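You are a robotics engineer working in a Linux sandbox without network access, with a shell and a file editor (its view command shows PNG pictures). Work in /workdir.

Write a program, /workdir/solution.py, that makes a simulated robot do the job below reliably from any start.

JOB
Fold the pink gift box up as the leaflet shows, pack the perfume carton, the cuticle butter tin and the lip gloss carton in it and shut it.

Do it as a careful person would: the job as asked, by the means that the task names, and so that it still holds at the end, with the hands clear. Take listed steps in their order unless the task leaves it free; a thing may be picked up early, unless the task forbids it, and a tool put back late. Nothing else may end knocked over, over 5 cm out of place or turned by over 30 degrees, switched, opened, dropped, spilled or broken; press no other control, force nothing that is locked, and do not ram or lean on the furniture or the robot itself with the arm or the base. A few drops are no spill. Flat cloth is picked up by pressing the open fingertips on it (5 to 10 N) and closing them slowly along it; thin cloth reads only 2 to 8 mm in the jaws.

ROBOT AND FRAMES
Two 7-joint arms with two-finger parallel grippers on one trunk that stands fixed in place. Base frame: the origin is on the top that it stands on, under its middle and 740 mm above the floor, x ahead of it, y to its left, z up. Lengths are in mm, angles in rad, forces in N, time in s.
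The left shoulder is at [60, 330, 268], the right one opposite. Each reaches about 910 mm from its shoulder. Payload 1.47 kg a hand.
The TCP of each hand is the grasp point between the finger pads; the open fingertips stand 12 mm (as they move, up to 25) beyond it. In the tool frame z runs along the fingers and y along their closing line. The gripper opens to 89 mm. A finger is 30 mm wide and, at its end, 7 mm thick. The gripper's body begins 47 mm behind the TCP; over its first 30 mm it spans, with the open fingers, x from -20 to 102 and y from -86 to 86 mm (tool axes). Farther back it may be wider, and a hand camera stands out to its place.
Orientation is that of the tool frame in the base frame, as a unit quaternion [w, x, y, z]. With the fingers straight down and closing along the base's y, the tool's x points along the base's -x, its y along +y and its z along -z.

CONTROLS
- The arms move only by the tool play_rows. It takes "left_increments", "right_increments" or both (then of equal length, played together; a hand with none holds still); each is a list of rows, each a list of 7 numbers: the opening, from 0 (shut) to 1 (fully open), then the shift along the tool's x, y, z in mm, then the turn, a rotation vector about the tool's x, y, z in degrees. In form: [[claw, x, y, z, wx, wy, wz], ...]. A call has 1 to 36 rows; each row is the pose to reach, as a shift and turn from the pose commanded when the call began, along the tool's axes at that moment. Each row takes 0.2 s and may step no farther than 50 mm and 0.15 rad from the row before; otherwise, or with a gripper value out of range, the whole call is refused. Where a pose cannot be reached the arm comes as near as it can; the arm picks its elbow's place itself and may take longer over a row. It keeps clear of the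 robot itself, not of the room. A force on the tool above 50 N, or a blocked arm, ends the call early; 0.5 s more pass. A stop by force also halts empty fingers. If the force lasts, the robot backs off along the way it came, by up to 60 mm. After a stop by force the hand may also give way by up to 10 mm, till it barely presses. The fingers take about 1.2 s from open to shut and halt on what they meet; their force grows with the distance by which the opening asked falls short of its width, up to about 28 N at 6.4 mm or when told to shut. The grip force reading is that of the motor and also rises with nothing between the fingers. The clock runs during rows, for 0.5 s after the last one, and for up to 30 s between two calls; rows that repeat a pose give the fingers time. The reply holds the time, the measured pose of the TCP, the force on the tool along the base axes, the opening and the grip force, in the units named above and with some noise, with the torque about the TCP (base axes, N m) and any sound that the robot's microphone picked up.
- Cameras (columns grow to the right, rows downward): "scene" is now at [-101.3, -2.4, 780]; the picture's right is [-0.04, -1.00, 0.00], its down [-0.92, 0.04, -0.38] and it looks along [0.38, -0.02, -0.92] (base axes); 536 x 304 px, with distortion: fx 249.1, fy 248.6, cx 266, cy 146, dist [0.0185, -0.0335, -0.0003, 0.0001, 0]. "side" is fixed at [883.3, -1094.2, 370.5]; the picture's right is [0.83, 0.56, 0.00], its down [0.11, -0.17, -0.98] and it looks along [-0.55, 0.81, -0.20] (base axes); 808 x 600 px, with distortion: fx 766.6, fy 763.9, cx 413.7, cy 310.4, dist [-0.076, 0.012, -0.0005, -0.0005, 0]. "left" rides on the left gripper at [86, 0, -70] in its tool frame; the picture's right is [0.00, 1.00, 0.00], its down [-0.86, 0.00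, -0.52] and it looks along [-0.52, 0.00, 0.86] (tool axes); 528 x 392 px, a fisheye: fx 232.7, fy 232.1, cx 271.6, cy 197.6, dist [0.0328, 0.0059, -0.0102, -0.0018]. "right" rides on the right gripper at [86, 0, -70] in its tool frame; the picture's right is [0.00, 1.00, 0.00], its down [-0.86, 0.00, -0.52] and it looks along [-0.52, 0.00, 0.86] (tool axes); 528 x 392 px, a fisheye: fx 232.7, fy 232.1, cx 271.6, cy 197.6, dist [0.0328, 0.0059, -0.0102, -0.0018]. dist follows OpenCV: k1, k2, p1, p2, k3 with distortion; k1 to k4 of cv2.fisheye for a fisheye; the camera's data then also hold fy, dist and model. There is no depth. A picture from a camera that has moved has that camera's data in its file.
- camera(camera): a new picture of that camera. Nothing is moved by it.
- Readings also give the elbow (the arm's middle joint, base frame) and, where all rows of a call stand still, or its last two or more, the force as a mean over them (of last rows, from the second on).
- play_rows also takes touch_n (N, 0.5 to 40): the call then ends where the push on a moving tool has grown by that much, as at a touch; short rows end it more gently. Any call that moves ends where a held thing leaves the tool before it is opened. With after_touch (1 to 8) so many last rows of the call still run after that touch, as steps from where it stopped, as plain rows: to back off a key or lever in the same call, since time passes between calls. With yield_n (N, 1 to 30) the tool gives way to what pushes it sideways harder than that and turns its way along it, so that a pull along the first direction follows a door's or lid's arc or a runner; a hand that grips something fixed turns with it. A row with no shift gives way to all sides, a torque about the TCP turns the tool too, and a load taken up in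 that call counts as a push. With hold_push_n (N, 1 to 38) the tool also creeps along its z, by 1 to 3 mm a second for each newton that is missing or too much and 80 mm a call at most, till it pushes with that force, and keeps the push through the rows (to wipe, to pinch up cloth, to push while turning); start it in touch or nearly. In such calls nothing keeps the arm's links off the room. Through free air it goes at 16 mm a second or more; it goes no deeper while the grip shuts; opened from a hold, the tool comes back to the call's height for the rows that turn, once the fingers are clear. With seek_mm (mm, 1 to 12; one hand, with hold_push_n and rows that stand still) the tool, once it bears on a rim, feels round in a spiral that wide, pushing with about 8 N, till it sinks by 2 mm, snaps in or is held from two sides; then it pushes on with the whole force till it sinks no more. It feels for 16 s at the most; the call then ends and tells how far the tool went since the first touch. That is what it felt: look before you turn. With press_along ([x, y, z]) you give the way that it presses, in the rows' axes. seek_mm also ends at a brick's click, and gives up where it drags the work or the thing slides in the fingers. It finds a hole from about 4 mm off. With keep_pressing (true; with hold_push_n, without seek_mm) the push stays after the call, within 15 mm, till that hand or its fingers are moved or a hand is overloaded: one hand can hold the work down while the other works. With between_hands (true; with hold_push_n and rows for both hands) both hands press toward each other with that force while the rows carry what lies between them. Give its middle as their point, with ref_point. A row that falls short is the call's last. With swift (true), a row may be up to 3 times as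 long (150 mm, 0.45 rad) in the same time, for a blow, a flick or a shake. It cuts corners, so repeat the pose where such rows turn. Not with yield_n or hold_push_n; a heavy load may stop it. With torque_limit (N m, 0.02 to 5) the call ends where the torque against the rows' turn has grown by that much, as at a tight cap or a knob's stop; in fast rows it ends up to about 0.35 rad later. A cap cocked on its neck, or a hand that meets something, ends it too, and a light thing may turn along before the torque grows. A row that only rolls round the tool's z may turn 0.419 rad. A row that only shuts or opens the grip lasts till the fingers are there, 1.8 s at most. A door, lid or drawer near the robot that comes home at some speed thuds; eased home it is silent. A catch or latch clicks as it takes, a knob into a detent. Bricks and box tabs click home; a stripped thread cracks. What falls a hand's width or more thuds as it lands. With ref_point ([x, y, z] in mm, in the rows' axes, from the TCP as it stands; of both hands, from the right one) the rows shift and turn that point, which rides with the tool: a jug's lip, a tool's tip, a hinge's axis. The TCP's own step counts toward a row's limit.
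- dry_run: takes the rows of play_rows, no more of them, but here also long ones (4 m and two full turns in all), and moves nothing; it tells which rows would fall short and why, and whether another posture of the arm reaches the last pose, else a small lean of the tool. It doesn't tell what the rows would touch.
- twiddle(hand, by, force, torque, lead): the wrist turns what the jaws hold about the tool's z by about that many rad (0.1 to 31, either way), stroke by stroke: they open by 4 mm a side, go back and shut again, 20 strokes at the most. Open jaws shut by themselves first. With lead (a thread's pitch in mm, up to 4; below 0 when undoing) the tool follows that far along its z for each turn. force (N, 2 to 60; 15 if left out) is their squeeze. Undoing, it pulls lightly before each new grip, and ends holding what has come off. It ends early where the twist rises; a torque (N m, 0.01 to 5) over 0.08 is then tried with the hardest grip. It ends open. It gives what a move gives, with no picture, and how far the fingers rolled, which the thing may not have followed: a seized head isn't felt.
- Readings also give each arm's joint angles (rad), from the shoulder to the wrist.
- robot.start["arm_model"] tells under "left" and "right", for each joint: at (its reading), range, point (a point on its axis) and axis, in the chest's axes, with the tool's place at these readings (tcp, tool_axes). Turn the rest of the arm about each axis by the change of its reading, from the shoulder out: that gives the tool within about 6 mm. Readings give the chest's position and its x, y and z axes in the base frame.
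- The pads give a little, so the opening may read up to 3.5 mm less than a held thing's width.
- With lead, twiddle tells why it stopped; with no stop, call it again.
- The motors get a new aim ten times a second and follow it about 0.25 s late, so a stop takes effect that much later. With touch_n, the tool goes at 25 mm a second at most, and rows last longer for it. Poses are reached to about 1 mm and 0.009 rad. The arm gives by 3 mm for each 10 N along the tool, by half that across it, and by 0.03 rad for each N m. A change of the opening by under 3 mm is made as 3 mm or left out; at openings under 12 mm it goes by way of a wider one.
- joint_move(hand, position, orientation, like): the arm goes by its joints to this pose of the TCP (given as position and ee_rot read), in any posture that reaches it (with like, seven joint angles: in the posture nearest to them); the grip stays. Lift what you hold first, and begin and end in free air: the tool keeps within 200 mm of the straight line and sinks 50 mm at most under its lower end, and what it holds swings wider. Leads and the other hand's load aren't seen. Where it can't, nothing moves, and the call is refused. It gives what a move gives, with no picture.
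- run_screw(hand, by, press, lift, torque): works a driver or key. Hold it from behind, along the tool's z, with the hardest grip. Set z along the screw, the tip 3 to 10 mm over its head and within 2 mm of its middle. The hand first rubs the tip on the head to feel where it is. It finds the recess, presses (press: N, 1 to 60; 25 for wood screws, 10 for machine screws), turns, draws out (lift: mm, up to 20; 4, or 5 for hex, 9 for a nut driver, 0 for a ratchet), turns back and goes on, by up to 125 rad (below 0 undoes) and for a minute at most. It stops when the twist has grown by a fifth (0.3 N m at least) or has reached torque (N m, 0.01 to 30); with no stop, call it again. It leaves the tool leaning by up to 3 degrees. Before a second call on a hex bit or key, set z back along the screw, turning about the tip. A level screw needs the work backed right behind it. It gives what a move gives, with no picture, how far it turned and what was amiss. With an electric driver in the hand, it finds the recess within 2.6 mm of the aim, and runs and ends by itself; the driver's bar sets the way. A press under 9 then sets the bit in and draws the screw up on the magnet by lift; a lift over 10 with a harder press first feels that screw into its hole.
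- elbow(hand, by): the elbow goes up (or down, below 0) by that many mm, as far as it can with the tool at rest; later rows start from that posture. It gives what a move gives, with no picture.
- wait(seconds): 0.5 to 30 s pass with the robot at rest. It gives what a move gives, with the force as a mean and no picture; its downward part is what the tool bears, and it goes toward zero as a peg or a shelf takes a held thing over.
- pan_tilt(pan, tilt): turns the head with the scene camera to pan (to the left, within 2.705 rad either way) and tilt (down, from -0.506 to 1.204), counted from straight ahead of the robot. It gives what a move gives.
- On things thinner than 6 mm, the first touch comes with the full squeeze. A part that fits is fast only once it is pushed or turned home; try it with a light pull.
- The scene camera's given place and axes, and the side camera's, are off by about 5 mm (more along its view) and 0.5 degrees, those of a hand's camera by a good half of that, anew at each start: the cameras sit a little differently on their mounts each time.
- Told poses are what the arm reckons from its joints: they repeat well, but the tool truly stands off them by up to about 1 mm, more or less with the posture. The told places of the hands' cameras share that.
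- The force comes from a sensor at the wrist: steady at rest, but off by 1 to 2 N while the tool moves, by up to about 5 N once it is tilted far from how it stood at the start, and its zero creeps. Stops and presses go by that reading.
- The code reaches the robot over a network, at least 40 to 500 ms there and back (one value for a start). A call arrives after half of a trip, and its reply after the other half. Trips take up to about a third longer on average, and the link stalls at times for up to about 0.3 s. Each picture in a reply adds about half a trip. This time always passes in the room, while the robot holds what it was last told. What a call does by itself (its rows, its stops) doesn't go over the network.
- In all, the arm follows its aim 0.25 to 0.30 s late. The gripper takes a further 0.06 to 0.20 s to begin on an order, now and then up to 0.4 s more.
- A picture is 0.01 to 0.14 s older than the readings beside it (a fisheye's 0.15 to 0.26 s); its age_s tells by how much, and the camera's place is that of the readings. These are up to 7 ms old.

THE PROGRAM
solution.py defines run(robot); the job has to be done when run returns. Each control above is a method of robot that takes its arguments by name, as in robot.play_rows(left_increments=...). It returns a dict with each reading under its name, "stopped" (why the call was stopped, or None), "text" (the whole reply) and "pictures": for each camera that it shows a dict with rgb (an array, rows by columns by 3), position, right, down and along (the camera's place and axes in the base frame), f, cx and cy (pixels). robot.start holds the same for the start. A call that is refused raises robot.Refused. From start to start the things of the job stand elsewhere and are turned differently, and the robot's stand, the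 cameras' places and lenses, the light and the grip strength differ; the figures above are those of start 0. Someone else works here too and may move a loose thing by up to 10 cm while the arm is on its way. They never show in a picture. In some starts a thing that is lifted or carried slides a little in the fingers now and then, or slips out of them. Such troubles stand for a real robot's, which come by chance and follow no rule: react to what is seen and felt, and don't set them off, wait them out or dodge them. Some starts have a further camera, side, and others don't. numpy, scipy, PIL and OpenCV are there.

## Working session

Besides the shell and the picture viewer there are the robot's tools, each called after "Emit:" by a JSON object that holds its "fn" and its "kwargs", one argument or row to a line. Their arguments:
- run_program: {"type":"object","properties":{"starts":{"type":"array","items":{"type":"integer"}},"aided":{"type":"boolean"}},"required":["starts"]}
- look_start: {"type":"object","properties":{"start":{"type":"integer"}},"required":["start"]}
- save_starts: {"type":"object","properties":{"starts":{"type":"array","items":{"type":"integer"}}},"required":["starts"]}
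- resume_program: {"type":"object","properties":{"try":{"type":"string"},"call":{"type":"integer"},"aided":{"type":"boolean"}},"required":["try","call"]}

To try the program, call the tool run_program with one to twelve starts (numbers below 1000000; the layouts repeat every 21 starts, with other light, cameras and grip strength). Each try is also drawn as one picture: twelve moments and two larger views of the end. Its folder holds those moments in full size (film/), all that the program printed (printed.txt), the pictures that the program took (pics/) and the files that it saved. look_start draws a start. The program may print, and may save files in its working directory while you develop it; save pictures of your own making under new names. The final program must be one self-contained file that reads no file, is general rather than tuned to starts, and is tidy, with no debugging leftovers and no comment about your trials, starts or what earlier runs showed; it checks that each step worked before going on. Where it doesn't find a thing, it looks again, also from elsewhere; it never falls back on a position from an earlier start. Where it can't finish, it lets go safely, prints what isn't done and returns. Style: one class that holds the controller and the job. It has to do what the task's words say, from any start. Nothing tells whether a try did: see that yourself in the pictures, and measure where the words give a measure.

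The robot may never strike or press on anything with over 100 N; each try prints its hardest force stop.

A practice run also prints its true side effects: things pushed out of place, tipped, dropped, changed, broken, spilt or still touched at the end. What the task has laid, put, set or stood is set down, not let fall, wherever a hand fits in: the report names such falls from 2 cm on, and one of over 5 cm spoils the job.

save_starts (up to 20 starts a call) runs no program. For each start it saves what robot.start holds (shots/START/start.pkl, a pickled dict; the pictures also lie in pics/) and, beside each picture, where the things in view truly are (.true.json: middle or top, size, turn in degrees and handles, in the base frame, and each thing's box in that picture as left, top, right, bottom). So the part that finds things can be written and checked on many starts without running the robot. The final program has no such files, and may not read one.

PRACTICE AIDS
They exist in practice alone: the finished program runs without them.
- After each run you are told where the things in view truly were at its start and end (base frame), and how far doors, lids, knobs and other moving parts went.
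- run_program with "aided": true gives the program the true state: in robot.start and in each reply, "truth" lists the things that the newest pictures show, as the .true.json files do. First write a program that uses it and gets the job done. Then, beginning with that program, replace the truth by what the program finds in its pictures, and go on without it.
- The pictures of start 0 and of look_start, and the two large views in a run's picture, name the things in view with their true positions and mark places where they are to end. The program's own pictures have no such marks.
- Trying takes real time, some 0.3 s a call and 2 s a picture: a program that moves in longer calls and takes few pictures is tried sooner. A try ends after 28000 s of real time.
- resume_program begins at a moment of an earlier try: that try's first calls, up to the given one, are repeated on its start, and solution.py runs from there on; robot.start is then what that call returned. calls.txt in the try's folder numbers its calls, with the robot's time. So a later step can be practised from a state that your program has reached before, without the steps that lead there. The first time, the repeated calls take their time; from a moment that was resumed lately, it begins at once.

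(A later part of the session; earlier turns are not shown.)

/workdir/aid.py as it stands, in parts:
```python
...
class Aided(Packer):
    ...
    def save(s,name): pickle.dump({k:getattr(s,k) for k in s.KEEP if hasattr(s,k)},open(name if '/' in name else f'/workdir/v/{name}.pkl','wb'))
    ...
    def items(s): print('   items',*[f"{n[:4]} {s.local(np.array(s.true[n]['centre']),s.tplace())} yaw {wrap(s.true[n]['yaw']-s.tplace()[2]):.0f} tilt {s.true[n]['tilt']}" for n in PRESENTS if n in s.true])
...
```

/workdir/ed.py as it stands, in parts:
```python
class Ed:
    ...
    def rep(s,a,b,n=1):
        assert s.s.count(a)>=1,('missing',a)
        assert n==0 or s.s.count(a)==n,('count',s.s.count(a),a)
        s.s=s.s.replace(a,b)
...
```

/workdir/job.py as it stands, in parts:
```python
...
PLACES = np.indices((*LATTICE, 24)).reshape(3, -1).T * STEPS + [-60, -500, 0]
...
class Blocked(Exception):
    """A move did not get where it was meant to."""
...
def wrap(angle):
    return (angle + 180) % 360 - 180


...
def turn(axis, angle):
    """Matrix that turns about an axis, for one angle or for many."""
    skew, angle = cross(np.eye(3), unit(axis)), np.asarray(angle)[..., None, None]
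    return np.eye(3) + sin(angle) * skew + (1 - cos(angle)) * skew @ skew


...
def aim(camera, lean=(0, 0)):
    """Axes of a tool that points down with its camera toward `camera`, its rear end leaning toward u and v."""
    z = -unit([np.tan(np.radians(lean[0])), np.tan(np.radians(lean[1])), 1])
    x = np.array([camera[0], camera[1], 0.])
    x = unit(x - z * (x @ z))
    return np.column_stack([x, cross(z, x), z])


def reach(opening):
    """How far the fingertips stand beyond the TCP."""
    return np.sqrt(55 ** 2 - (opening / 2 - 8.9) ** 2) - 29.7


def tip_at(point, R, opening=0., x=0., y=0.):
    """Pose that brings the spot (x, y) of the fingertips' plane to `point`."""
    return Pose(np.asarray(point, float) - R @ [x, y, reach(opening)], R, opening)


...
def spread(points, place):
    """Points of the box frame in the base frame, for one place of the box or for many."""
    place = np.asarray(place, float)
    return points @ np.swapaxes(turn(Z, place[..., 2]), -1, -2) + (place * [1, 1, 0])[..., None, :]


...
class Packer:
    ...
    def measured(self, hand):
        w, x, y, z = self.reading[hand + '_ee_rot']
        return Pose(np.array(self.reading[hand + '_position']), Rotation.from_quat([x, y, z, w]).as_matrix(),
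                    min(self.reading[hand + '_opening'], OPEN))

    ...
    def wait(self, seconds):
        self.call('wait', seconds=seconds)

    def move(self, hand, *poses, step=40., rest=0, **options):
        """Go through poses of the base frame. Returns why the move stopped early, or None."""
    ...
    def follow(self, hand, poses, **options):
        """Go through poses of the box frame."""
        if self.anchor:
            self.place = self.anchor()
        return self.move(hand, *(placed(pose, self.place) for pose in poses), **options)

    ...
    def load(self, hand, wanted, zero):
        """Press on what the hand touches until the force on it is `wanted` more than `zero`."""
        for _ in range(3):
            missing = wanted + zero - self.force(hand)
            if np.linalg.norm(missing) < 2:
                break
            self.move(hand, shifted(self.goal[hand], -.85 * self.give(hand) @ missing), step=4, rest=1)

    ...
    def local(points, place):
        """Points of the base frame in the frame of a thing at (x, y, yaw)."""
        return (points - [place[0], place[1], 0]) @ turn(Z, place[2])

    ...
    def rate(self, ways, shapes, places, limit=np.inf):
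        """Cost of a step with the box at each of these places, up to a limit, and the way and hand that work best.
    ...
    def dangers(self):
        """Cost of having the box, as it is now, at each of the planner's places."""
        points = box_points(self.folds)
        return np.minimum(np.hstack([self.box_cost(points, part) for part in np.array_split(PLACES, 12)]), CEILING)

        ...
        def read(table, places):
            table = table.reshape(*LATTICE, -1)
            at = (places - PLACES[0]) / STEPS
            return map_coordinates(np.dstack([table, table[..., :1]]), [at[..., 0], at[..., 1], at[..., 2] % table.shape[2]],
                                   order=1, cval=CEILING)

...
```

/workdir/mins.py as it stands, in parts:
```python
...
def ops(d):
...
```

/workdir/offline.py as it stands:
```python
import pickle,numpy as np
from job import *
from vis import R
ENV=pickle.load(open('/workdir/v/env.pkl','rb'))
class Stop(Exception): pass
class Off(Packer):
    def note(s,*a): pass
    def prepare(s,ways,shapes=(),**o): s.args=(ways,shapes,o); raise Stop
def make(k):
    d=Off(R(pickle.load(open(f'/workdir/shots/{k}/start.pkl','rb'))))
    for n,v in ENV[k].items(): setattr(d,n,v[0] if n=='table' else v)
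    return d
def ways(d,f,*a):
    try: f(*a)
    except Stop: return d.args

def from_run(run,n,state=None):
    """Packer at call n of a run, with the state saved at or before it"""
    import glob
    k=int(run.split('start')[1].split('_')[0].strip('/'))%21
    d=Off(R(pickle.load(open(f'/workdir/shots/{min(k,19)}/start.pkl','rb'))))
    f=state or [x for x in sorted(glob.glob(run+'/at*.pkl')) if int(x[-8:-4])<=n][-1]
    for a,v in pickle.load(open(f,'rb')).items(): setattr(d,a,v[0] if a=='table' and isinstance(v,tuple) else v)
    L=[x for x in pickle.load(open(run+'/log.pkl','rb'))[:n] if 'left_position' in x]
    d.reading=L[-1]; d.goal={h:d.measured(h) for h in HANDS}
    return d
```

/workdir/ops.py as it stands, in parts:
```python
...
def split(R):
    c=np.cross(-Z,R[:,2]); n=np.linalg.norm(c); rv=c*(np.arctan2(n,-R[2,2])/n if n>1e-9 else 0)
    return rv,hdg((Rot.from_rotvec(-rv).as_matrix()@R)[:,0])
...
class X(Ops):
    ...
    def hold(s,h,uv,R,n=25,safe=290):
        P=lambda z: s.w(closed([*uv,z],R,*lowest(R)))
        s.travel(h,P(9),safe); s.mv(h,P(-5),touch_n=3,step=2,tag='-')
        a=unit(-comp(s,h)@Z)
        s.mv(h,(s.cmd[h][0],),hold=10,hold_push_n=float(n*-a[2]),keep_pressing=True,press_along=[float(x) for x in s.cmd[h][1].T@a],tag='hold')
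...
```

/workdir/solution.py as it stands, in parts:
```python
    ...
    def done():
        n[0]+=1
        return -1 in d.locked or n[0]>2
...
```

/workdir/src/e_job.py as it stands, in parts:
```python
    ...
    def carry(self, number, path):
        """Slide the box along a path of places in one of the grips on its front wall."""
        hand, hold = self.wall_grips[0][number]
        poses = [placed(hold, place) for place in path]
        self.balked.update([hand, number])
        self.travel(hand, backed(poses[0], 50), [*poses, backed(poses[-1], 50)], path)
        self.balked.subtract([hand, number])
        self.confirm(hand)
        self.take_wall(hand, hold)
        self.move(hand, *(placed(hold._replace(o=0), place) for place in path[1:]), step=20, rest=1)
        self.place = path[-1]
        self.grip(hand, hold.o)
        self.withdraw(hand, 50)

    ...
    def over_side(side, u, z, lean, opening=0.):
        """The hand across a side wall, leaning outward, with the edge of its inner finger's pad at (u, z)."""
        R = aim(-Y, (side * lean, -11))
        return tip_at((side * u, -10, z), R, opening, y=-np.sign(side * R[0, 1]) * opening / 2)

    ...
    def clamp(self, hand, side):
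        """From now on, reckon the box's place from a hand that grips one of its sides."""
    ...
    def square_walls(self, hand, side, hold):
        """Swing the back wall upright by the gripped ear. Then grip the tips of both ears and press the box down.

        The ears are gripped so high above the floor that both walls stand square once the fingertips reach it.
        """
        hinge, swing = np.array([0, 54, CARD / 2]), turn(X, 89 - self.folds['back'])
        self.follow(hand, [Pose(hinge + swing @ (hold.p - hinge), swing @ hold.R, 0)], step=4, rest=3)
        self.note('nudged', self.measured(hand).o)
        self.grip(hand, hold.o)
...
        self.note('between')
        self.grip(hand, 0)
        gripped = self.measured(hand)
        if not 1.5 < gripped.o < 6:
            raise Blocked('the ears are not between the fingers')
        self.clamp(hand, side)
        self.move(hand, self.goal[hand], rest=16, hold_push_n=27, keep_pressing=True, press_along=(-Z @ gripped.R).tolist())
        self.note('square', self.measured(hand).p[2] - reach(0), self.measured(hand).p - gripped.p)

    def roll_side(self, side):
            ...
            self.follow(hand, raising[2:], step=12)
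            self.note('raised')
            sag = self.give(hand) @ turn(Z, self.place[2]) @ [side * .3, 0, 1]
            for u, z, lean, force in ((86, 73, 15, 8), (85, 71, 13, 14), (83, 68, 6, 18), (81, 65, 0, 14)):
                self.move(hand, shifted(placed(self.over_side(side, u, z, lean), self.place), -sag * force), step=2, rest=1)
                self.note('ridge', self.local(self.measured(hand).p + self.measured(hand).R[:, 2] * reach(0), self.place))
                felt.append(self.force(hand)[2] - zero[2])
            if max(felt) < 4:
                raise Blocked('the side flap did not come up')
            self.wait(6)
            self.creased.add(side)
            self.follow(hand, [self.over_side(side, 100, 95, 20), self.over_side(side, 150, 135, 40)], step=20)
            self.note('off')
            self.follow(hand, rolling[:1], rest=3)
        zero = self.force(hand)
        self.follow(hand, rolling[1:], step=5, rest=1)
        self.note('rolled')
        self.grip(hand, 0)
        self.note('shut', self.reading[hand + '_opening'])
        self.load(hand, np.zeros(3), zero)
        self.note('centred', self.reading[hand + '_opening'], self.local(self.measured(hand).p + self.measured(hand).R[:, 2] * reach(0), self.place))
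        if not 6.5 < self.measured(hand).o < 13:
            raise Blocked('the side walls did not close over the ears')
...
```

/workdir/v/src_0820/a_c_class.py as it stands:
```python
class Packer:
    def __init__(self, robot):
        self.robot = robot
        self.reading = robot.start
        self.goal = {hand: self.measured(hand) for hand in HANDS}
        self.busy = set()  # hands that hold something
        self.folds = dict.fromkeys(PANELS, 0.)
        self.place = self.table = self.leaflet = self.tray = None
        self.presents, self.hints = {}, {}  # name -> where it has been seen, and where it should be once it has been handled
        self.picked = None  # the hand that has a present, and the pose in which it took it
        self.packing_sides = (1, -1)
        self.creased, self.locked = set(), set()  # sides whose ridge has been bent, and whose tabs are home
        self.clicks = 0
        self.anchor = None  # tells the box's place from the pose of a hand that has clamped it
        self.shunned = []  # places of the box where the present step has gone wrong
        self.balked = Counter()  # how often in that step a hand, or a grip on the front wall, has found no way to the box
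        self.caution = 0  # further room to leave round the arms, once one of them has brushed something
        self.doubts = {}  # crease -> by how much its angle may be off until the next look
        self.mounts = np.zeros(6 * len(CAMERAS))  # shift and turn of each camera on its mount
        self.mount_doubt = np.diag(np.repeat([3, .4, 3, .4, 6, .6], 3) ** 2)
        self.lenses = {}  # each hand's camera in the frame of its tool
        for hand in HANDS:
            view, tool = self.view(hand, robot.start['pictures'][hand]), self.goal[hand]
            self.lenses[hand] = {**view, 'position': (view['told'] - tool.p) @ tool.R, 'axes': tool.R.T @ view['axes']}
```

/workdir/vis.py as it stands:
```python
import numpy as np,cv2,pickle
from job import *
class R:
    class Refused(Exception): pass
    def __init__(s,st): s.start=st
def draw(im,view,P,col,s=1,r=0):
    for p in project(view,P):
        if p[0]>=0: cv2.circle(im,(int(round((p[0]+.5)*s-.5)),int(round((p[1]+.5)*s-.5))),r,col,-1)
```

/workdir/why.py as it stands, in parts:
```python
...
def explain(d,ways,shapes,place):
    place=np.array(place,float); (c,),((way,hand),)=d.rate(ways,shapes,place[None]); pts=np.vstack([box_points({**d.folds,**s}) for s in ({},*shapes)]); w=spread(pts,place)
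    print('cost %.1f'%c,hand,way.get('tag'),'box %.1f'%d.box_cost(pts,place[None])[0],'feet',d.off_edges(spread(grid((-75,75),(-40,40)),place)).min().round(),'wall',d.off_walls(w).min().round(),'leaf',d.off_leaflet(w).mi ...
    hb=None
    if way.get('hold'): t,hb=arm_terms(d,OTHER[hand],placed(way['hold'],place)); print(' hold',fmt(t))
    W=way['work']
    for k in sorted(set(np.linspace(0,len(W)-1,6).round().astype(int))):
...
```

```bash
cd /workdir; grep -v ' view \| route \|confirm' runs/081_start50/full.txt | cut -c1-200 | sed 's/\[[0-9]*\/[0-9]*\]//' | grep -v 'square [lr]' | tail -19
```

```text
#378  0.5 right [200.2  19.8 120. ] None
#386  nudged 2.7 | be+=88 fe+=80 i-=25 back=89 front=84 t-=3 | l[ 1. -0.  1.] r[-1.  1.  0.] [197.  16. 118.]
#388  between F84.0 B81.8 | fe+=79 be+=78 back=82 | l[ 1. -0.  1.] r[-1.  1.  0.] [197.  16. 118.]
#390  square 5.4248675727087665 [ 0.7 -1.  -5.7] F90.4 B87.5 | fe+=91 be+=91 front=90 back=88 | l[ 9.  1. 29.] r[-1.  1.  0.] [199.  19. 120.]
#392  caged | t-=4 | l[ 8.  1. 28.] r[-1.  1.  0.] [200.  18. 120.]
#394  raised F90.4 B87.5 | i-=42 t-=16 o-=90 fe-=90 be-=90 | l[ 7.  1. 27.] r[-5.  1.  3.] [201.  18. 120.]
#395  ridge [-84.5  -9.9  74.1] | t-=36 i-=43 | l[ 7.  1. 27.] r[-3.  3. 10.] [201.  18. 120.]
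#396  ridge [-82.3  -9.9  70.8] | t-=62 i-=34 | l[ 6.  1. 26.] r[-2.  1. 11.] [201.  18. 120.]
#397  ridge [-80.2  -9.7  65.7] | t-=93 i-=32 | l[ 6.  1. 27.] r[-1. -1.  8.] [201.  18. 120.]
#398  ridge [-78.   -9.   62.2] | t-=96 i-=35 o-=88 | l[ 5.  0. 26.] r[0. 1. 6.] [201.  17. 120.]
#400  off | i-=26 t-=56 | l[ 5.  0. 24.] r[-1.  1.  0.] [201.  17. 120.]
#403  rolled F90.4 B87.5 | i-=104 o-=90 t-=71 | l[ 4. -0. 28.] r[3. 3. 9.] [202.  16. 120.]
#404  shut 9.1 | i-=108 t-=72 | l[ 3. -0. 27.] r[-2.  2.  8.] [202.  16. 120.]
#406  centred 9.1 [-90.5 -10.2  13.9] |  | l[ 3. -0. 27.] r[-3.  1.  1.] [202.  16. 120.]
#407  open | i-=101 t-=78 | l[ 4. -1. 29.] r[-1.  0. -0.] [202.  16. 120.]
#409  above |  | l[ 2. -1. 26.] r[-1.  0. -0.] [202.  16. 120.]
#410 *   ! heard: click, click
#411  pressed | t-=94 i-=87 | l[ 3. -0. 27.] r[ 4.  0. 26.] [202.  16. 120.]
#425  look 4 0.89 [201.  15. 119.] err u+1.5 v-1.7 y+0.2 lid=0-0 fe+=80+2 be+=78+2
```

```bash
cd /workdir && export OMP_NUM_THREADS=1 && nproc && free -m | head -2 && cat > t5.py <<'E'
from ed import Ed
import re
for f in ('a_c_class','c_plan','e_job'):
    s=open(f'src/{f}.py').read(); open(f'src/{f}.py','w').write(s.replace('self.balked','self.tried'))
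with Ed('src/a_c_class.py') as rep:
    rep("# how often in that step a hand, or a grip on the front wall, has found no way to the box","# how often in that step a hand or a grip has been tried in vain")
with Ed('src/e_job.py') as rep:
    rep("""        self.follow(hand, [tip_at((side * 90, 2.5, 13), aim(-Y, (0, -14)), hold.o)], rest=1)
""","""        height = (13, 11.7, 14.3)[self.tried['ears'] % 3]
        self.follow(hand, [tip_at((side * 90, 2.5, height), aim(-Y, (0, -14)), hold.o)], rest=1)
""")
    rep("""        self.clamp(hand, side)
        self.move(hand, self.goal[hand], rest=16""","""        self.tried['ears'] += 1
        self.clamp(hand, side)
        self.move(hand, self.goal[hand], rest=16""")
    rep("""                raise Blocked('the side flap did not come up')
            self.wait(6)
            self.creased.add(side)
            self.follow(hand, [self.over_side(side, 100, 95, 20), self.over_side(side, 150, 135, 40)], step=20)
""","""                raise Blocked('the side flap did not come up')
            self.wait(6)
            if self.measured(hand).p[2] - reach(0) > 67:
                raise Blocked('the ridge of the side flap rests on a wall')
            self.creased.add(side)
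            self.follow(hand, [self.over_side(side, 100, 95, 20), self.over_side(side, 150, 135, 40)], step=20)
""")
E
python t5.py && python build.py; cat ss.py trace.py mins.py | cut -c1-200; python - <<'E'
import pickle,numpy as np
np.set_printoptions(precision=0,suppress=True)
E=pickle.load(open('/workdir/v/env.pkl','rb'))
for k in (2,3,4,7,18,12): print(k,{n:(v[0] if n=='table' else v) for n,v in E[k].items()})
E
```

```text
1
               total        used        free      shared  buff/cache   available
Mem:            3984         357        3541          13         326        3627
"""story of sim runs"""
import sys,re
for k in sys.argv[1:]:
    out=[]; last=''
    for l in open(f'/workdir/v/sim/{k}.txt'):
        m=re.match(r'#(\d+) (\[\d+/\d+\]) (.*)',l.rstrip())
        if not m: out.append(l.rstrip()[-150:]); continue
        n,t,x=m.groups(); last=n+t
        if x.startswith('STEP'): w=x[5:].split(); out.append('| '+w[0]+''.join(a[0] for a in w[2:4]))
        elif x.startswith('PRINT'): out.append(f'<{n} '+re.sub(r'Trying again to [^:]*: ','',x[6:])[:60]+'>')
        elif x.startswith(('WORST','END')): out.append(re.sub(r"[' ]|WORST|END",'',x).replace('{}',''))
        elif x.startswith('drag'): out.append('t' if not x.endswith(' 0') else 'd')
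        elif x.startswith('route'): s=x.split(); out.append(f'~{s[1][0]}{s[2]}@{n}')
        elif re.match(r'[\d.]+ (left|right) \[',x): s=x.split(); out.append('='+s[0]+s[1][0])
        elif x.startswith('CRASH'): out.append(x)
    s=' '.join(out); s=re.sub(r'=[\d.]+[lr] ([dt]) ',r'\1',s); s=re.sub(r'=[\d.]+[lr] (?==|~[lr][\d.]+@\d+ =)','c',s)
    print(k,last,s.replace('=',''))
"""python trace.py k n: rerun the step saved at call n of sim k, tracing each call"""
import sys
from sim import *
import sim
class T(Sim):
    def __init__(s,k):
        keep=open(f'/workdir/v/sim/{k}.txt').read(); super().__init__(k); s.out.close(); open(f'/workdir/v/sim/{k}.txt','w').write(keep); s.out=sys.stdout; s.low={}; s.steps=0
    def watch(s,h):
        super().watch(h); b,o=s.true_balls(h),s.true_balls(OTHER[h]); m,mo=[s.posture(x,Pose(*s.robot.arm[x].fk(s.robot.q[x])[:2],s.robot.o[x]))[0] for x in (h,OTHER[h])]
        D=np.linalg.norm(b[:,None,:3]-o[:,:3],axis=-1)-b[:,None,3]-o[:,3]; D[:13,:13]=999
        if D.min()<s.low.get('g',999): s.low=dict(g=int(D.min()),balls=tuple(map(int,np.unravel_index(D.argmin(),D.shape))),model=int(s.gap(m,mo)),at=s.robot.arm[h].fk(s.robot.q[h])[0].round(),q=s.rob
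    def call(s,c,**a):
        s.low={}; r=super().call(c,**a); f=sys._getframe(1); names=[]
        while f and len(names)<3:
            if f.f_code.co_name not in('move','play','follow'): names.append(f.f_code.co_name)
            f=f.f_back
        h=a.get('hand') or ('left' if 'left_increments' in a else 'right')
        print(s.n,h[0],'<'.join(names),s.measured(h).p.round(),s.low if s.low.get('g',99)<35 else '')
        return r
    def save(s): pass
    def note(s,*a):
        if a[0]=='step':
            s.steps+=1
            if s.steps>s.count: raise Stop
        super().note(*a)
if __name__=='__main__':
    d=T(int(sys.argv[1])); d.load_state(int(sys.argv[2])); d.count=int(sys.argv[3]) if sys.argv[3:] else 1; d.survey=lambda:None
    try: d.work()
    except Stop: pass
import sys
from why import *
def ops(d):
    yield 'F',{'front':84},d.fold_front,()
    yield 'T',{'tuck':24},d.lift_tuck,()
    yield 'B',{'back':80},d.fold_back,()
    for s,(w,e) in itertools.product((1,-1),((-1,'front ear'),(1,'back ear'))): yield e[0]+'+-'[s<0],{(e,s):82},d.fold_ear,(s,w)
    for s in (-1,1):
        yield 'L',{('inner',s):26},d.lift_side,(s,)
        yield 'R',{},d.roll_side,(s,)
        d.lock(s)
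        if s<0: yield 'tip',{'lid':-13},d.tip_lid_back,()
    yield 'CT',{'tuck':88},d.crease_tuck,()
    for s in (1,-1): yield 'W',{('wing',s):89},d.fold_wing,(s,)
    yield 'S',{'lid':76},d.shut_lid,()
if __name__=='__main__':
  for k in sys.argv[1:]:
    d=make(int(k)); out=[]
    for name,res,f,a in ops(d):
        W,S,_=ways(d,f,*a); free=d.dangers()<6; c,ch=d.rate(W,S,PLACES[free],12); j=c.argmin()
        out.append(f'{name}:{c[j]:.1f}{ch[j][1][0]}{PLACES[free][j].astype(int).tolist()}n{(c<3).sum()}'.replace(' ','')); d.folds.update(res)
    print(k,*out,flush=True)
2 {'place': array([ 100., -158.,  -94.]), 'table': array([ 332., -167.,  270.]), 'leaflet': array([ 393., -142.,  266.]), 'tray': array([ 177., -548.,    7.])}
3 {'place': array([  98., -140.,  -87.]), 'table': array([ 337., -166.,  270.]), 'leaflet': array([ 385., -170.,  271.]), 'tray': array([ 214., -550.,  206.])}
4 {'place': array([ 102., -144.,  -83.]), 'table': array([ 335., -166.,  270.]), 'leaflet': array([ 393., -155.,  278.]), 'tray': array([ 212., -549.,  203.])}
7 {'place': array([  42., -169.,  -84.]), 'table': array([ 288., -215.,  270.]), 'leaflet': array([ 343., -297.,  267.]), 'tray': array([  56., -556.,  -84.])}
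18 {'place': array([  55., -163.,  -84.]), 'table': array([ 290., -223.,  270.]), 'leaflet': array([ 338., -169.,  279.]), 'tray': array([  82., -527.,   19.])}
12 {'place': array([ 119., -155.,  -71.]), 'table': array([ 337., -167.,  270.]), 'leaflet': array([ 369., -239.,  253.]), 'tray': array([ 108., -560.,  118.])}
```

Emit:
{"fn": "look_start", "kwargs": {
  "start": 7
}}

```text
t: 0.0
left_position: [388.1, -51.2, 336.6]
left_ee_rot: [0.001, 0.0, 1.0, 0.0]
left_wrist_force: [0.0, 0.0, 0.0]
left_moment: [0.0, 0.0, 0.0]
left_opening: 89.0
left_gripper_force: 0.0
left_joint angles: [0.792, 0.084, 0.072, 1.63, -0.007, 1.426, -2.278]
left_elbow: [110.9, 272.9, 555.9]
right_position: [68.4, -730.5, 342.7]
right_ee_rot: [0.0, 0.0, 1.0, 0.0]
right_wrist_force: [0.0, 0.0, 0.0]
right_moment: [0.0, 0.0, 0.0]
right_opening: 89.0
right_gripper_force: 0.1
right_joint angles: [-1.501, -0.264, -0.042, 1.986, -0.01, 1.419, 1.602]
right_elbow: [56.0, -304.0, 565.0]
chest position: [-0.1, -0.0, 267.9]
chest axes: [[1.0, 0.0, 0.0], [0.0, 1.0, 0.0], [0.0, 0.0, 1.0]]
head pan, tilt: [-1.374, 1.161]
pictures: runs/082_start7/pics/000_scene.png, runs/082_start7/pics/000_right.png, runs/082_start7/pics/000_left.png, runs/082_start7/pics/000_side.png
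```

```bash
cd /workdir && export OMP_NUM_THREADS=1 && python - <<'E'
from PIL import Image
a=Image.open('runs/082_start7/pics/000_side.png'); b=Image.open('runs/082_start7/pics/000_scene.png')
c=Image.new('RGB',(808+536,600)); c.paste(a,(0,0)); c.paste(b,(808,0)); c.paste(Image.open('runs/082_start7/pics/000_left.png').resize((400,296)),(808,304)); c.save('v/t.png')
E
cat why.py; time python mins.py 7 18 3
```

```text
from offline import *
def arm_terms(d,hand,pose):
    balls,roll,strain=d.posture(hand,pose); c,r=balls[:-4,:3],balls[:-4,3]
    return dict(p=pose.p.round(),strain=round(float(strain),1),roll=int(roll),wall=int((d.off_walls(c)-r).min()),leaf=int((d.off_leaflet(c)-r).min()),post=int(d.gap(balls[:-4],POST)),own=int(d.gap(balls[:16],balls[-7:])),col=int(d.gap(balls[:20],COLUMN[OTHER[hand]])),tray=int((d.off_tray(c)-r).min()),cost=round(float(d.arm_cost(hand,pose)[0]),1)),balls
def fmt(t): return ' '.join(f'{k}={v}' for k,v in t.items())
def explain(d,ways,shapes,place):
    place=np.array(place,float); (c,),((way,hand),)=d.rate(ways,shapes,place[None]); pts=np.vstack([box_points({**d.folds,**s}) for s in ({},*shapes)]); w=spread(pts,place)
    print('cost %.1f'%c,hand,way.get('tag'),'box %.1f'%d.box_cost(pts,place[None])[0],'feet',d.off_edges(spread(grid((-75,75),(-40,40)),place)).min().round(),'wall',d.off_walls(w).min().round(),'leaf',d.off_leaflet(w).min().round(),'tray',d.off_tray(w).min().round())
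    hb=None
    if way.get('hold'): t,hb=arm_terms(d,OTHER[hand],placed(way['hold'],place)); print(' hold',fmt(t))
    W=way['work']
    for k in sorted(set(np.linspace(0,len(W)-1,6).round().astype(int))):
        P=placed(W[k],place); t,b=arm_terms(d,hand,P); print(' ',k,fmt(t),'gap',hb is not None and (int(min(d.gap(b[13:],hb),d.gap(b,hb[13:]))),int(d.gap(b[:13],hb[:13]))),'edge',int(d.off_edges(P.p)))
def show_route(d,hand,target,other=None):
    way,c=d.route(hand,target,other); print('cost',c)
    ob=other and d.posture(OTHER[hand],other)[0]
    for P in way: t,b=arm_terms(d,hand,P); print(fmt(t),other and int(d.gap(b,ob)))
def plot(d,places=(),s=.35):
    im=np.full((int(1400*s),int(1500*s),3),255,np.uint8); px=lambda P:np.c_[(750-P[:,1])*s,(850-P[:,0])*s].round().astype(np.int32)
    poly=lambda o,pl,c:cv2.polylines(im,[px(spread(np.c_[o,np.zeros(len(o))],pl))],True,c,1)
    poly(rectangle(*TABLE),d.table,(0,120,200)); poly(np.array(rectangle(420,152))+[0,76],d.leaflet,(255,0,0)); poly(rectangle(*TRAY),d.tray,(0,0,0))
    for c in ((0,0),(60,330),(60,-330)): cv2.circle(im,tuple(map(int,px(np.array([c]))[0])),int(55*s),(90,90,90),1)
    for pl,c in zip([d.place,*places],[(200,0,255),(0,160,0),(255,120,0),(0,0,0)]):
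        for n,(*_,o) in PANELS.items(): poly(o,pl,c)
    return im
7 F:9.8r[200,-20,0]n0 T:1.1l[220,80,270]n41 B:7.3r[140,-80,195]n0 f+:0.4r[260,20,30]n128 b+:0.4l[260,140,345]n61 f-:0.5r[300,-40,210]n135 b-:0.3l[460,120,30]n57 L:0.5r[300,-40,210]n149 R:2.5r[220,-160,90]n1 tip:0.6r[360,0,0]n78 L:0.4r[280,0,15]n146 R:6.3l[220,-340,90]n0 CT:0.3r[240,-200,255]n401 W:1.5l[220,-400,60]n6 W:0.9r[240,-340,75]n34 S:1.0r[200,-100,195]n30
18 F:12.0l[-60,-260,270]n0 T:1.5r[80,-180,225]n9 B:12.0l[-60,-260,270]n0 f+:3.9l[220,-300,120]n0 b+:1.4l[280,-480,90]n3 f-:3.3l[40,-180,180]n0 b-:3.4r[240,-220,90]n0 L:3.4r[260,-260,90]n0 R:2.8r[220,-160,90]n6 tip:2.7r[200,-140,180]n1 L:2.1l[260,-340,90]n11 R:10.7l[220,-320,105]n0 CT:0.9r[240,-260,255]n69 W:4.0r[180,-200,150]n0 W:1.0r[220,-240,135]n40 S:0.9r[280,-500,75]n18
3 F:3.0l[180,-40,135]n1 T:0.2r[160,100,195]n117 B:2.4r[140,-60,210]n1 f+:0.3l[260,-180,90]n89 b+:1.1l[200,180,0]n26 f-:0.7r[280,-60,90]n117 b-:0.5r[280,-140,90]n35 L:0.7l[340,120,195]n110 R:0.5r[240,-160,90]n37 tip:0.2r[260,-160,180]n215 L:0.4r[240,60,30]n163 R:2.7l[240,-320,90]n2 CT:0.0r[240,-180,255]n799 W:1.7l[280,-320,75]n12 W:0.3r[220,-240,135]n90 S:0.4r[280,-200,75]n81
real	1m55.405s
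user	1m53.551s
sys	0m1.231s
```

View /workdir/v/t.png

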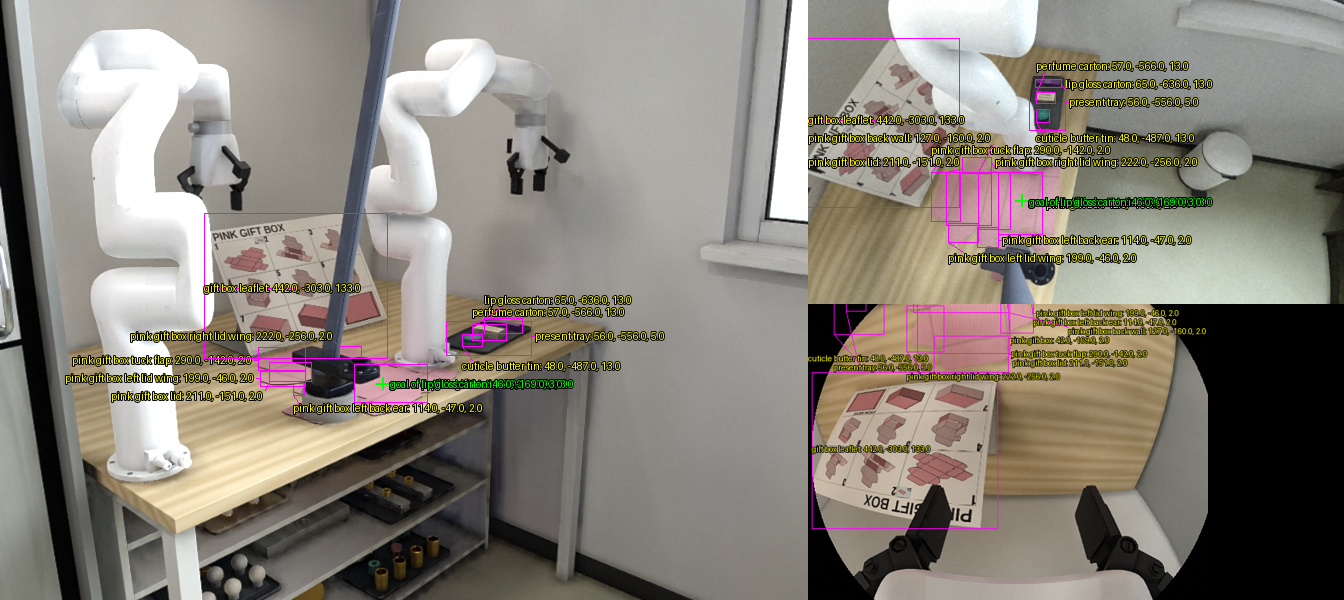

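```bash
cd /workdir && export OMP_NUM_THREADS=1 && cat > t6.py <<'E'
from mins import *
np.set_printoptions(precision=0,suppress=True,linewidth=200)
want=sys.argv[2].split(',')
for k in sys.argv[1].split(','):
    d=make(int(k)); n=Counter()
    for name,res,f,a in ops(d):
        n[name]+=1
        if name+str(n[name]) in want:
            W,S,_=ways(d,f,*a); free=d.dangers()<11; c,ch=d.rate(W,S,PLACES[free],40); P=PLACES[free]; done=[]
            for j in np.argsort(c)[:200]:
                if len(done)<2 and all(np.linalg.norm(P[j,:2]-q[:2])>90 or abs(wrap(P[j,2]-q[2]))>40 for q in done):
                    done.append(P[j]); print('==',k,name,P[j],end=' ')
                    import io,contextlib
                    o=io.StringIO()
                    with contextlib.redirect_stdout(o): explain(d,W,S,P[j])
                    L=o.getvalue().split('\n'); w=max(L[2:-1],key=lambda l:float(l.split('cost=')[1].split()[0])); g=min(L[2:-1],key=lambda l:int(l.split('gap (')[1].split(',')[0]))
                    print(L[0]); print(L[1]); print(w,'mingap',g.split('gap')[1][:10])
        d.folds.update(res)
E
time python t6.py 7,18 F1,B1,R2
```

```text
== 7 F [200. -20.   0.] cost 9.8 right (1, array([1., 0., 0.])) box 1.0 feet 241.0 wall 137.0 leaf 13.0 tray 293.0
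 hold p=[267.   5.  26.] strain=0.0 roll=28 wall=42 leaf=74 post=151 own=285 col=271 tray=428 cost=0.1
  1 p=[ 170. -149.   27.] strain=8.0 roll=-148 wall=323 leaf=147 post=97 own=59 col=337 tray=190 cost=8.1 gap (114, 103) edge 286 mingap  (39, 41) 
== 7 F [260.  60.  45.] cost 10.0 right (-1, array([1., 0., 0.])) box 0.0 feet 254.0 wall 81.0 leaf 65.0 tray 298.0
 hold p=[195.  30.  26.] strain=0.3 roll=146 wall=32 leaf=172 post=16 own=214 col=176 tray=395 cost=1.7
  1 p=[372. -10.  27.] strain=0.0 roll=-90 wall=230 leaf=-9 post=198 own=295 col=272 tray=245 cost=8.1 gap (79, 82) edge 321 mingap  (15, 1) e
== 7 B [140. -80. 195.] cost 7.3 right (-1, 55, 155) box 2.9 feet 173.0 wall 324.0 leaf 17.0 tray 69.0
 hold p=[295. -39.  14.] strain=0.0 roll=47 wall=55 leaf=25 post=185 own=306 col=256 tray=379 cost=0.6
  22 p=[ 236. -226.  126.] strain=3.3 roll=-70 wall=270 leaf=119 post=190 own=84 col=461 tray=202 cost=3.3 gap (158, 128) edge 352 mingap  (33, 31) 
== 7 B [200.   0. 180.] cost 26.0 right (-1, 55, 155) box 4.5 feet 241.0 wall 269.0 leaf 10.0 tray 157.0
 hold p=[360.  -0.  14.] strain=0.0 roll=31 wall=55 leaf=5 post=194 own=327 col=308 tray=437 cost=3.6
  0 p=[ 255. -304.   31.] strain=6.4 roll=-52 wall=349 leaf=64 post=202 own=82 col=519 tray=126 cost=6.5 gap (260, 232) edge 371 mingap  (2, 31) e
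== 7 R [ 220. -340.   90.] cost 6.3 left None box 0.0 feet 297.0 wall 346.0 leaf 62.0 tray 57.0
 hold p=[ 226. -430.   57.] strain=0.3 roll=21 wall=327 leaf=32 post=212 own=98 col=532 tray=98 cost=0.7
  0 p=[233. -90.  83.] strain=5.1 roll=120 wall=47 leaf=68 post=99 own=197 col=191 tray=328 cost=5.2 gap (179, 230) edge 349 mingap  (22, 58) 
== 7 R [180.   0.  15.] cost 12.6 left None box 1.2 feet 213.0 wall 287.0 leaf 76.0 tray 354.0
 hold p=[ 95. -29.  57.] strain=0.9 roll=-146 wall=382 leaf=223 post=-9 own=121 col=226 tray=223 cost=12.1
  9 p=[371.  37.  38.] strain=0.0 roll=-55 wall=38 leaf=16 post=189 own=330 col=373 tray=485 cost=1.6 gap (224, 198) edge 322 mingap  (31, 58) 
== 18 F [ 120. -180.  150.] cost 13.1 left (1, array([1., 0., 0.])) box 3.7 feet 150.0 wall 356.0 leaf 11.0 tray 6.0
 hold p=[  49. -168.   26.] strain=7.4 roll=17 wall=371 leaf=263 post=56 own=64 col=346 tray=221 cost=7.5
  0 p=[146. -35.  27.] strain=0.0 roll=136 wall=25 leaf=126 post=6 own=230 col=162 tray=347 cost=4.0 gap (99, 63) edge 260 mingap  (46, 41) 
== 18 F [100. -60.  45.] cost 16.0 left (-1, array([-1., -0., -0.])) box 0.0 feet 133.0 wall 193.0 leaf 30.0 tray 217.0
 hold p=[ 35. -90.  26.] strain=3.0 roll=85 wall=414 leaf=265 post=13 own=113 col=296 tray=224 cost=4.8
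  0 p=[ 163. -194.   27.] strain=0.0 roll=33 wall=22 leaf=133 post=89 own=321 col=25 tray=169 cost=1.1 gap (11, 63) edge 277 mingap  (11, 63) 
== 18 B [ 240. -500.  255.] cost 28.8 right (-1, 0, 155) box 9.3 feet 250.0 wall 103.0 leaf 12.0 tray -7.0
 hold p=[ 281. -345.   14.] strain=0.0 roll=129 wall=36 leaf=22 post=151 own=337 col=50 tray=91 cost=1.2
  0 p=[ 534. -579.   31.] strain=0.0 roll=9 wall=14 leaf=112 post=213 own=346 col=815 tray=256 cost=0.8 gap (39, 258) edge 161 mingap  (26, 86) 
== 18 B [ 460. -500.  165.] cost 1734.8 right (1, 55, 155) box 1.0 feet 152.0 wall 5.0 leaf 28.0 tray 33.0
 hold p=[ 305. -459.   14.] strain=16.5 roll=-113 wall=22 leaf=43 post=65 own=435 col=-54 tray=3 cost=53.4
  0 p=[ 328. -780.   31.] strain=0.0 roll=-33 wall=-93 leaf=275 post=265 own=350 col=961 tray=229 cost=1295.2 gap (-30, 232) edge 53 mingap  (-30, 232
== 18 R [ 220. -320.  105.] cost 10.7 left None box 0.2 feet 277.0 wall 359.0 leaf 76.0 tray 17.0
 hold p=[ 249. -405.   57.] strain=0.0 roll=25 wall=314 leaf=44 post=202 own=109 col=513 tray=61 cost=0.3
  9 p=[ 183. -129.   38.] strain=9.9 roll=115 wall=46 leaf=61 post=43 own=188 col=147 tray=268 cost=10.2 gap (152, 198) edge 297 mingap  (17, 58) 
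== 18 R [ 280. -400.  105.] cost 17.5 left None box 0.0 feet 337.0 wall 279.0 leaf 38.0 tray 48.0
 hold p=[ 309. -485.   57.] strain=0.0 roll=34 wall=254 leaf=64 post=213 own=191 col=592 tray=90 cost=0.1
  9 p=[ 243. -209.   38.] strain=14.7 roll=167 wall=53 leaf=20 post=127 own=223 col=136 tray=200 cost=15.8 gap (140, 198) edge 357 mingap  (6, 58) e
real	0m13.987s
user	0m13.342s
sys	0m0.632s
```

```bash
cd /workdir && export OMP_NUM_THREADS=1 && cat > t7.py <<'E'
from mins import *
import job
def table(k,label,mod):
    d=make(k); mod(d); out=[]; n=Counter()
    for name,res,f,a in ops(d):
        n[name]+=1
        if name in 'FBR':
            W,S,_=ways(d,f,*a); free=d.dangers()<9; c,ch=d.rate(W,S,PLACES[free],30); j=c.argmin()
            out.append(f'{name}:{c[j]:.1f}{ch[j][1][0]}{PLACES[free][j].astype(int).tolist()}n{(c<c[j]+2).sum()}'.replace(' ',''))
        d.folds.update(res)
    print(k,label,*out,flush=True)
def leaf(dx,dy,da=0):
    def f(d): d.leaflet=d.leaflet+[dx,dy,da]
    return f
def wall(by):
    def f(d):
        old=d.off_walls; d.off_walls=lambda p: old(p)+by*(p[...,2]>380)
    return f
for k in (18,7):
    table(k,'leaf+40',leaf(40,0)); table(k,'leaf+120',leaf(120,0)); table(k,'swivel50',wall(50));  table(k,'swivel100',wall(100))
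E
time python t7.py
```

```text
18 leaf+40 F:6.3l[140,-160,150]n2 B:19.6r[460,-500,135]n1 R:0.8r[240,-160,90]n34 R:6.1l[260,-360,90]n2
18 leaf+120 F:0.7l[240,-160,135]n34 B:1.9r[180,-160,225]n11 R:0.1r[300,-200,75]n110 R:1.6l[260,-340,75]n10
18 swivel50 F:13.1l[120,-180,150]n6 B:30.0l[-60,-260,270]n3016 R:2.8r[220,-160,90]n17 R:10.5l[240,-320,105]n9
18 swivel100 F:13.1l[120,-180,150]n6 B:30.0l[-60,-260,270]n3016 R:2.8r[220,-160,90]n17 R:10.5l[240,-320,105]n9
7 leaf+40 F:3.8r[240,-20,0]n9 B:4.7r[160,-80,210]n7 R:0.6r[240,-160,90]n37 R:3.4l[220,-340,75]n5
7 leaf+120 F:0.3l[280,-80,120]n114 B:0.3r[220,-80,195]n36 R:0.1r[300,-200,75]n167 R:0.6l[260,-340,75]n16
7 swivel50 F:1.1r[220,20,15]n10 B:2.1r[200,120,195]n4 R:2.5r[220,-160,90]n10 R:3.8l[220,-20,30]n5
7 swivel100 F:1.1r[220,20,15]n61 B:2.0r[200,120,195]n6 R:2.5r[220,-160,90]n13 R:0.7l[260,0,45]n36
real	1m8.632s
user	1m6.386s
sys	0m2.212s
```

```bash
cd /workdir && export OMP_NUM_THREADS=1 && ls shots/*/pics/000_side.png | wc -l && python - <<'E'
import json,glob,pickle
from offline import *
from PIL import Image
ims=[]
for k in range(20):
    f=f'shots/{k}/pics/000_side.png'
    try: T=json.load(open(f[:-4]+'.true.json'))['things']
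    except Exception: continue
    t=[t for t in T if 'leaflet' in t['name']]
    if not t: continue
    t=t[0]; b=t.get('box'); cam=json.load(open(f[:-4]+'.json'))
    print(k,t,np.round(Packer.local(np.array(cam['position']),ENV[k]['leaflet']))) if len(ims)<2 else print(k,np.round(Packer.local(np.array(cam['position']),ENV[k]['leaflet'])))
    x,y=(b[0]+b[2])//2,(b[1]+b[3])//2; ims.append(np.array(Image.open(f).convert('RGB').crop((x-160,y-130,x+160,y+130))))
ims=ims[:12]; ims+=[0*ims[0]]*(-len(ims)%4)
Image.fromarray(np.vstack([np.hstack(ims[k:k+4]) for k in range(0,len(ims),4)])).save('v/t.png')
E
```

```text
20
2 {'name': 'gift box leaflet', 'centre': [492.0, -152.0, 133.0], 'size': [420.0, 193.0, 265.0], 'yaw': -94.0, 'tilt': 0, 'foot_top_z': [0.0, 265.0], 'box': [79, 292, 293, 588]} [-124. -224.  993.]
3 {'name': 'gift box leaflet', 'centre': [482.0, -169.0, 133.0], 'size': [420.0, 193.0, 265.0], 'yaw': -89.0, 'tilt': 0, 'foot_top_z': [0.0, 265.0], 'box': [38, 154, 319, 427]} [-671. -616.  323.]
4 [-948. -920.  378.]
7 [-1096. -1371.   553.]
11 [-586. -635.  434.]
12 [-173. -391.  984.]
14 [  97.   41. 1000.]
16 [  -0.  -19. 1002.]
18 [-1067. -1280.   607.]
19 [-61.   5. 970.]
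```

View /workdir/v/t.png

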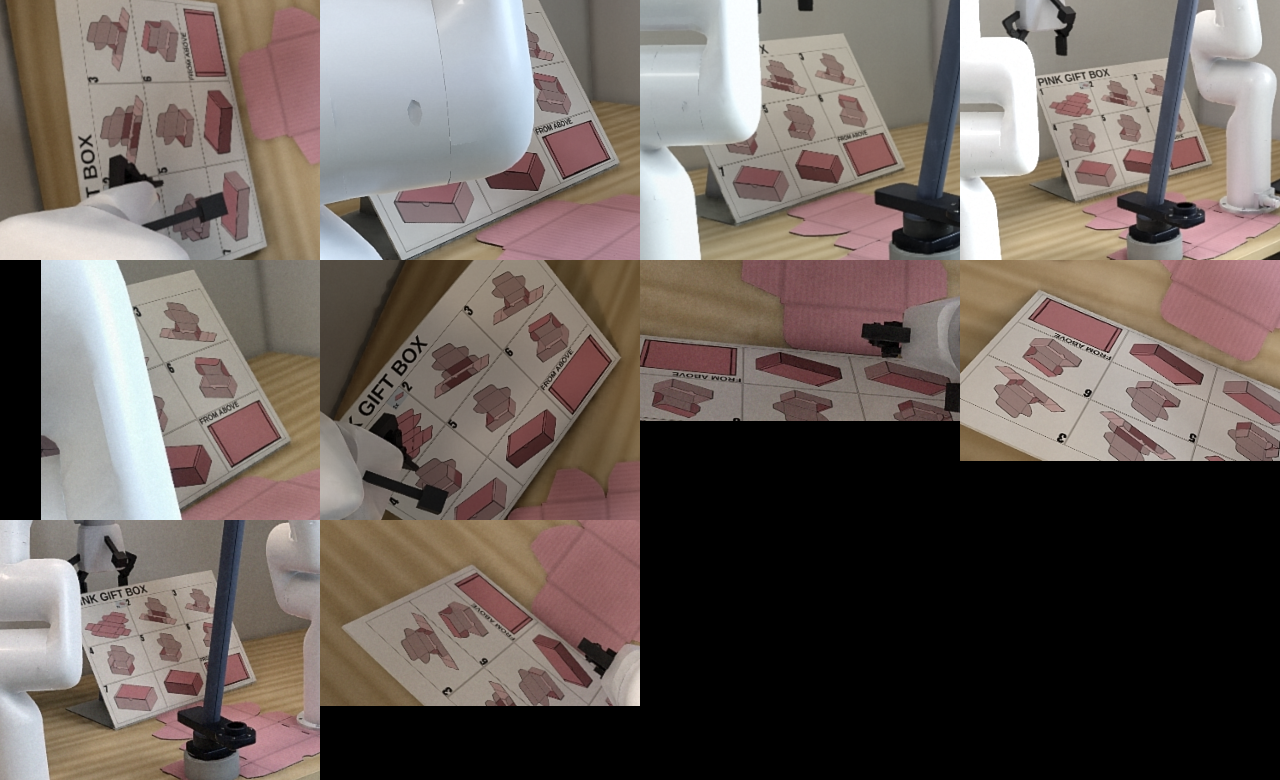

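```bash
cd /workdir && export OMP_NUM_THREADS=1 && sed -i '/^for k in (18,7)/,$d' t7.py && cat >> t7.py <<'E'
def about(back,da,side=0):
    def f(d):
        c=spread(np.array([[0,96,0]]),d.leaflet)[0]; c=c+turn(Z,d.leaflet[2])@[side,back,0]; y=d.leaflet[2]+da
        d.leaflet=np.r_[(c-turn(Z,y)@[0,96,0])[:2],y]
    return f
if __name__=='__main__':
  for k in (18,7):
    for a in ((32,-21),(32,21),(40,-12),(40,12)): table(k,str(a),about(*a))
E
time python t7.py
```

```text
18 (32, -21) F:11.9r[180,-160,105]n4 B:15.9r[140,-80,195]n1 R:2.5r[240,-140,90]n9 R:7.8l[220,-320,75]n2
18 (32, 21) F:6.3l[140,-160,150]n1 B:2.2r[460,-460,135]n4 R:1.1r[220,-180,105]n19 R:10.4l[260,-380,90]n7
18 (40, -12) F:7.4l[140,-160,150]n2 B:18.2r[140,-80,210]n1 R:0.9r[240,-160,90]n16 R:5.4l[260,-340,90]n3
18 (40, 12) F:6.3l[140,-160,150]n3 B:3.1r[460,-460,135]n2 R:0.9r[220,-160,105]n29 R:8.1l[260,-360,90]n4
7 (32, -21) F:1.0l[180,-100,150]n18 B:4.5r[280,60,180]n8 R:3.3r[300,-100,75]n17 R:2.8l[240,-320,75]n4
7 (32, 21) F:8.0r[240,0,0]n2 B:9.5r[140,-80,195]n1 R:2.1r[200,-160,105]n21 R:6.4l[220,-340,90]n1
7 (40, -12) F:1.2l[180,-80,150]n14 B:3.2r[200,-80,195]n6 R:0.9r[280,-200,75]n25 R:1.6l[240,-320,75]n8
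7 (40, 12) F:7.9r[260,0,30]n4 B:6.9r[140,-80,195]n2 R:0.8r[240,-160,90]n26 R:5.7l[220,-340,90]n3
real	1m3.010s
user	1m0.976s
sys	0m2.016s
```

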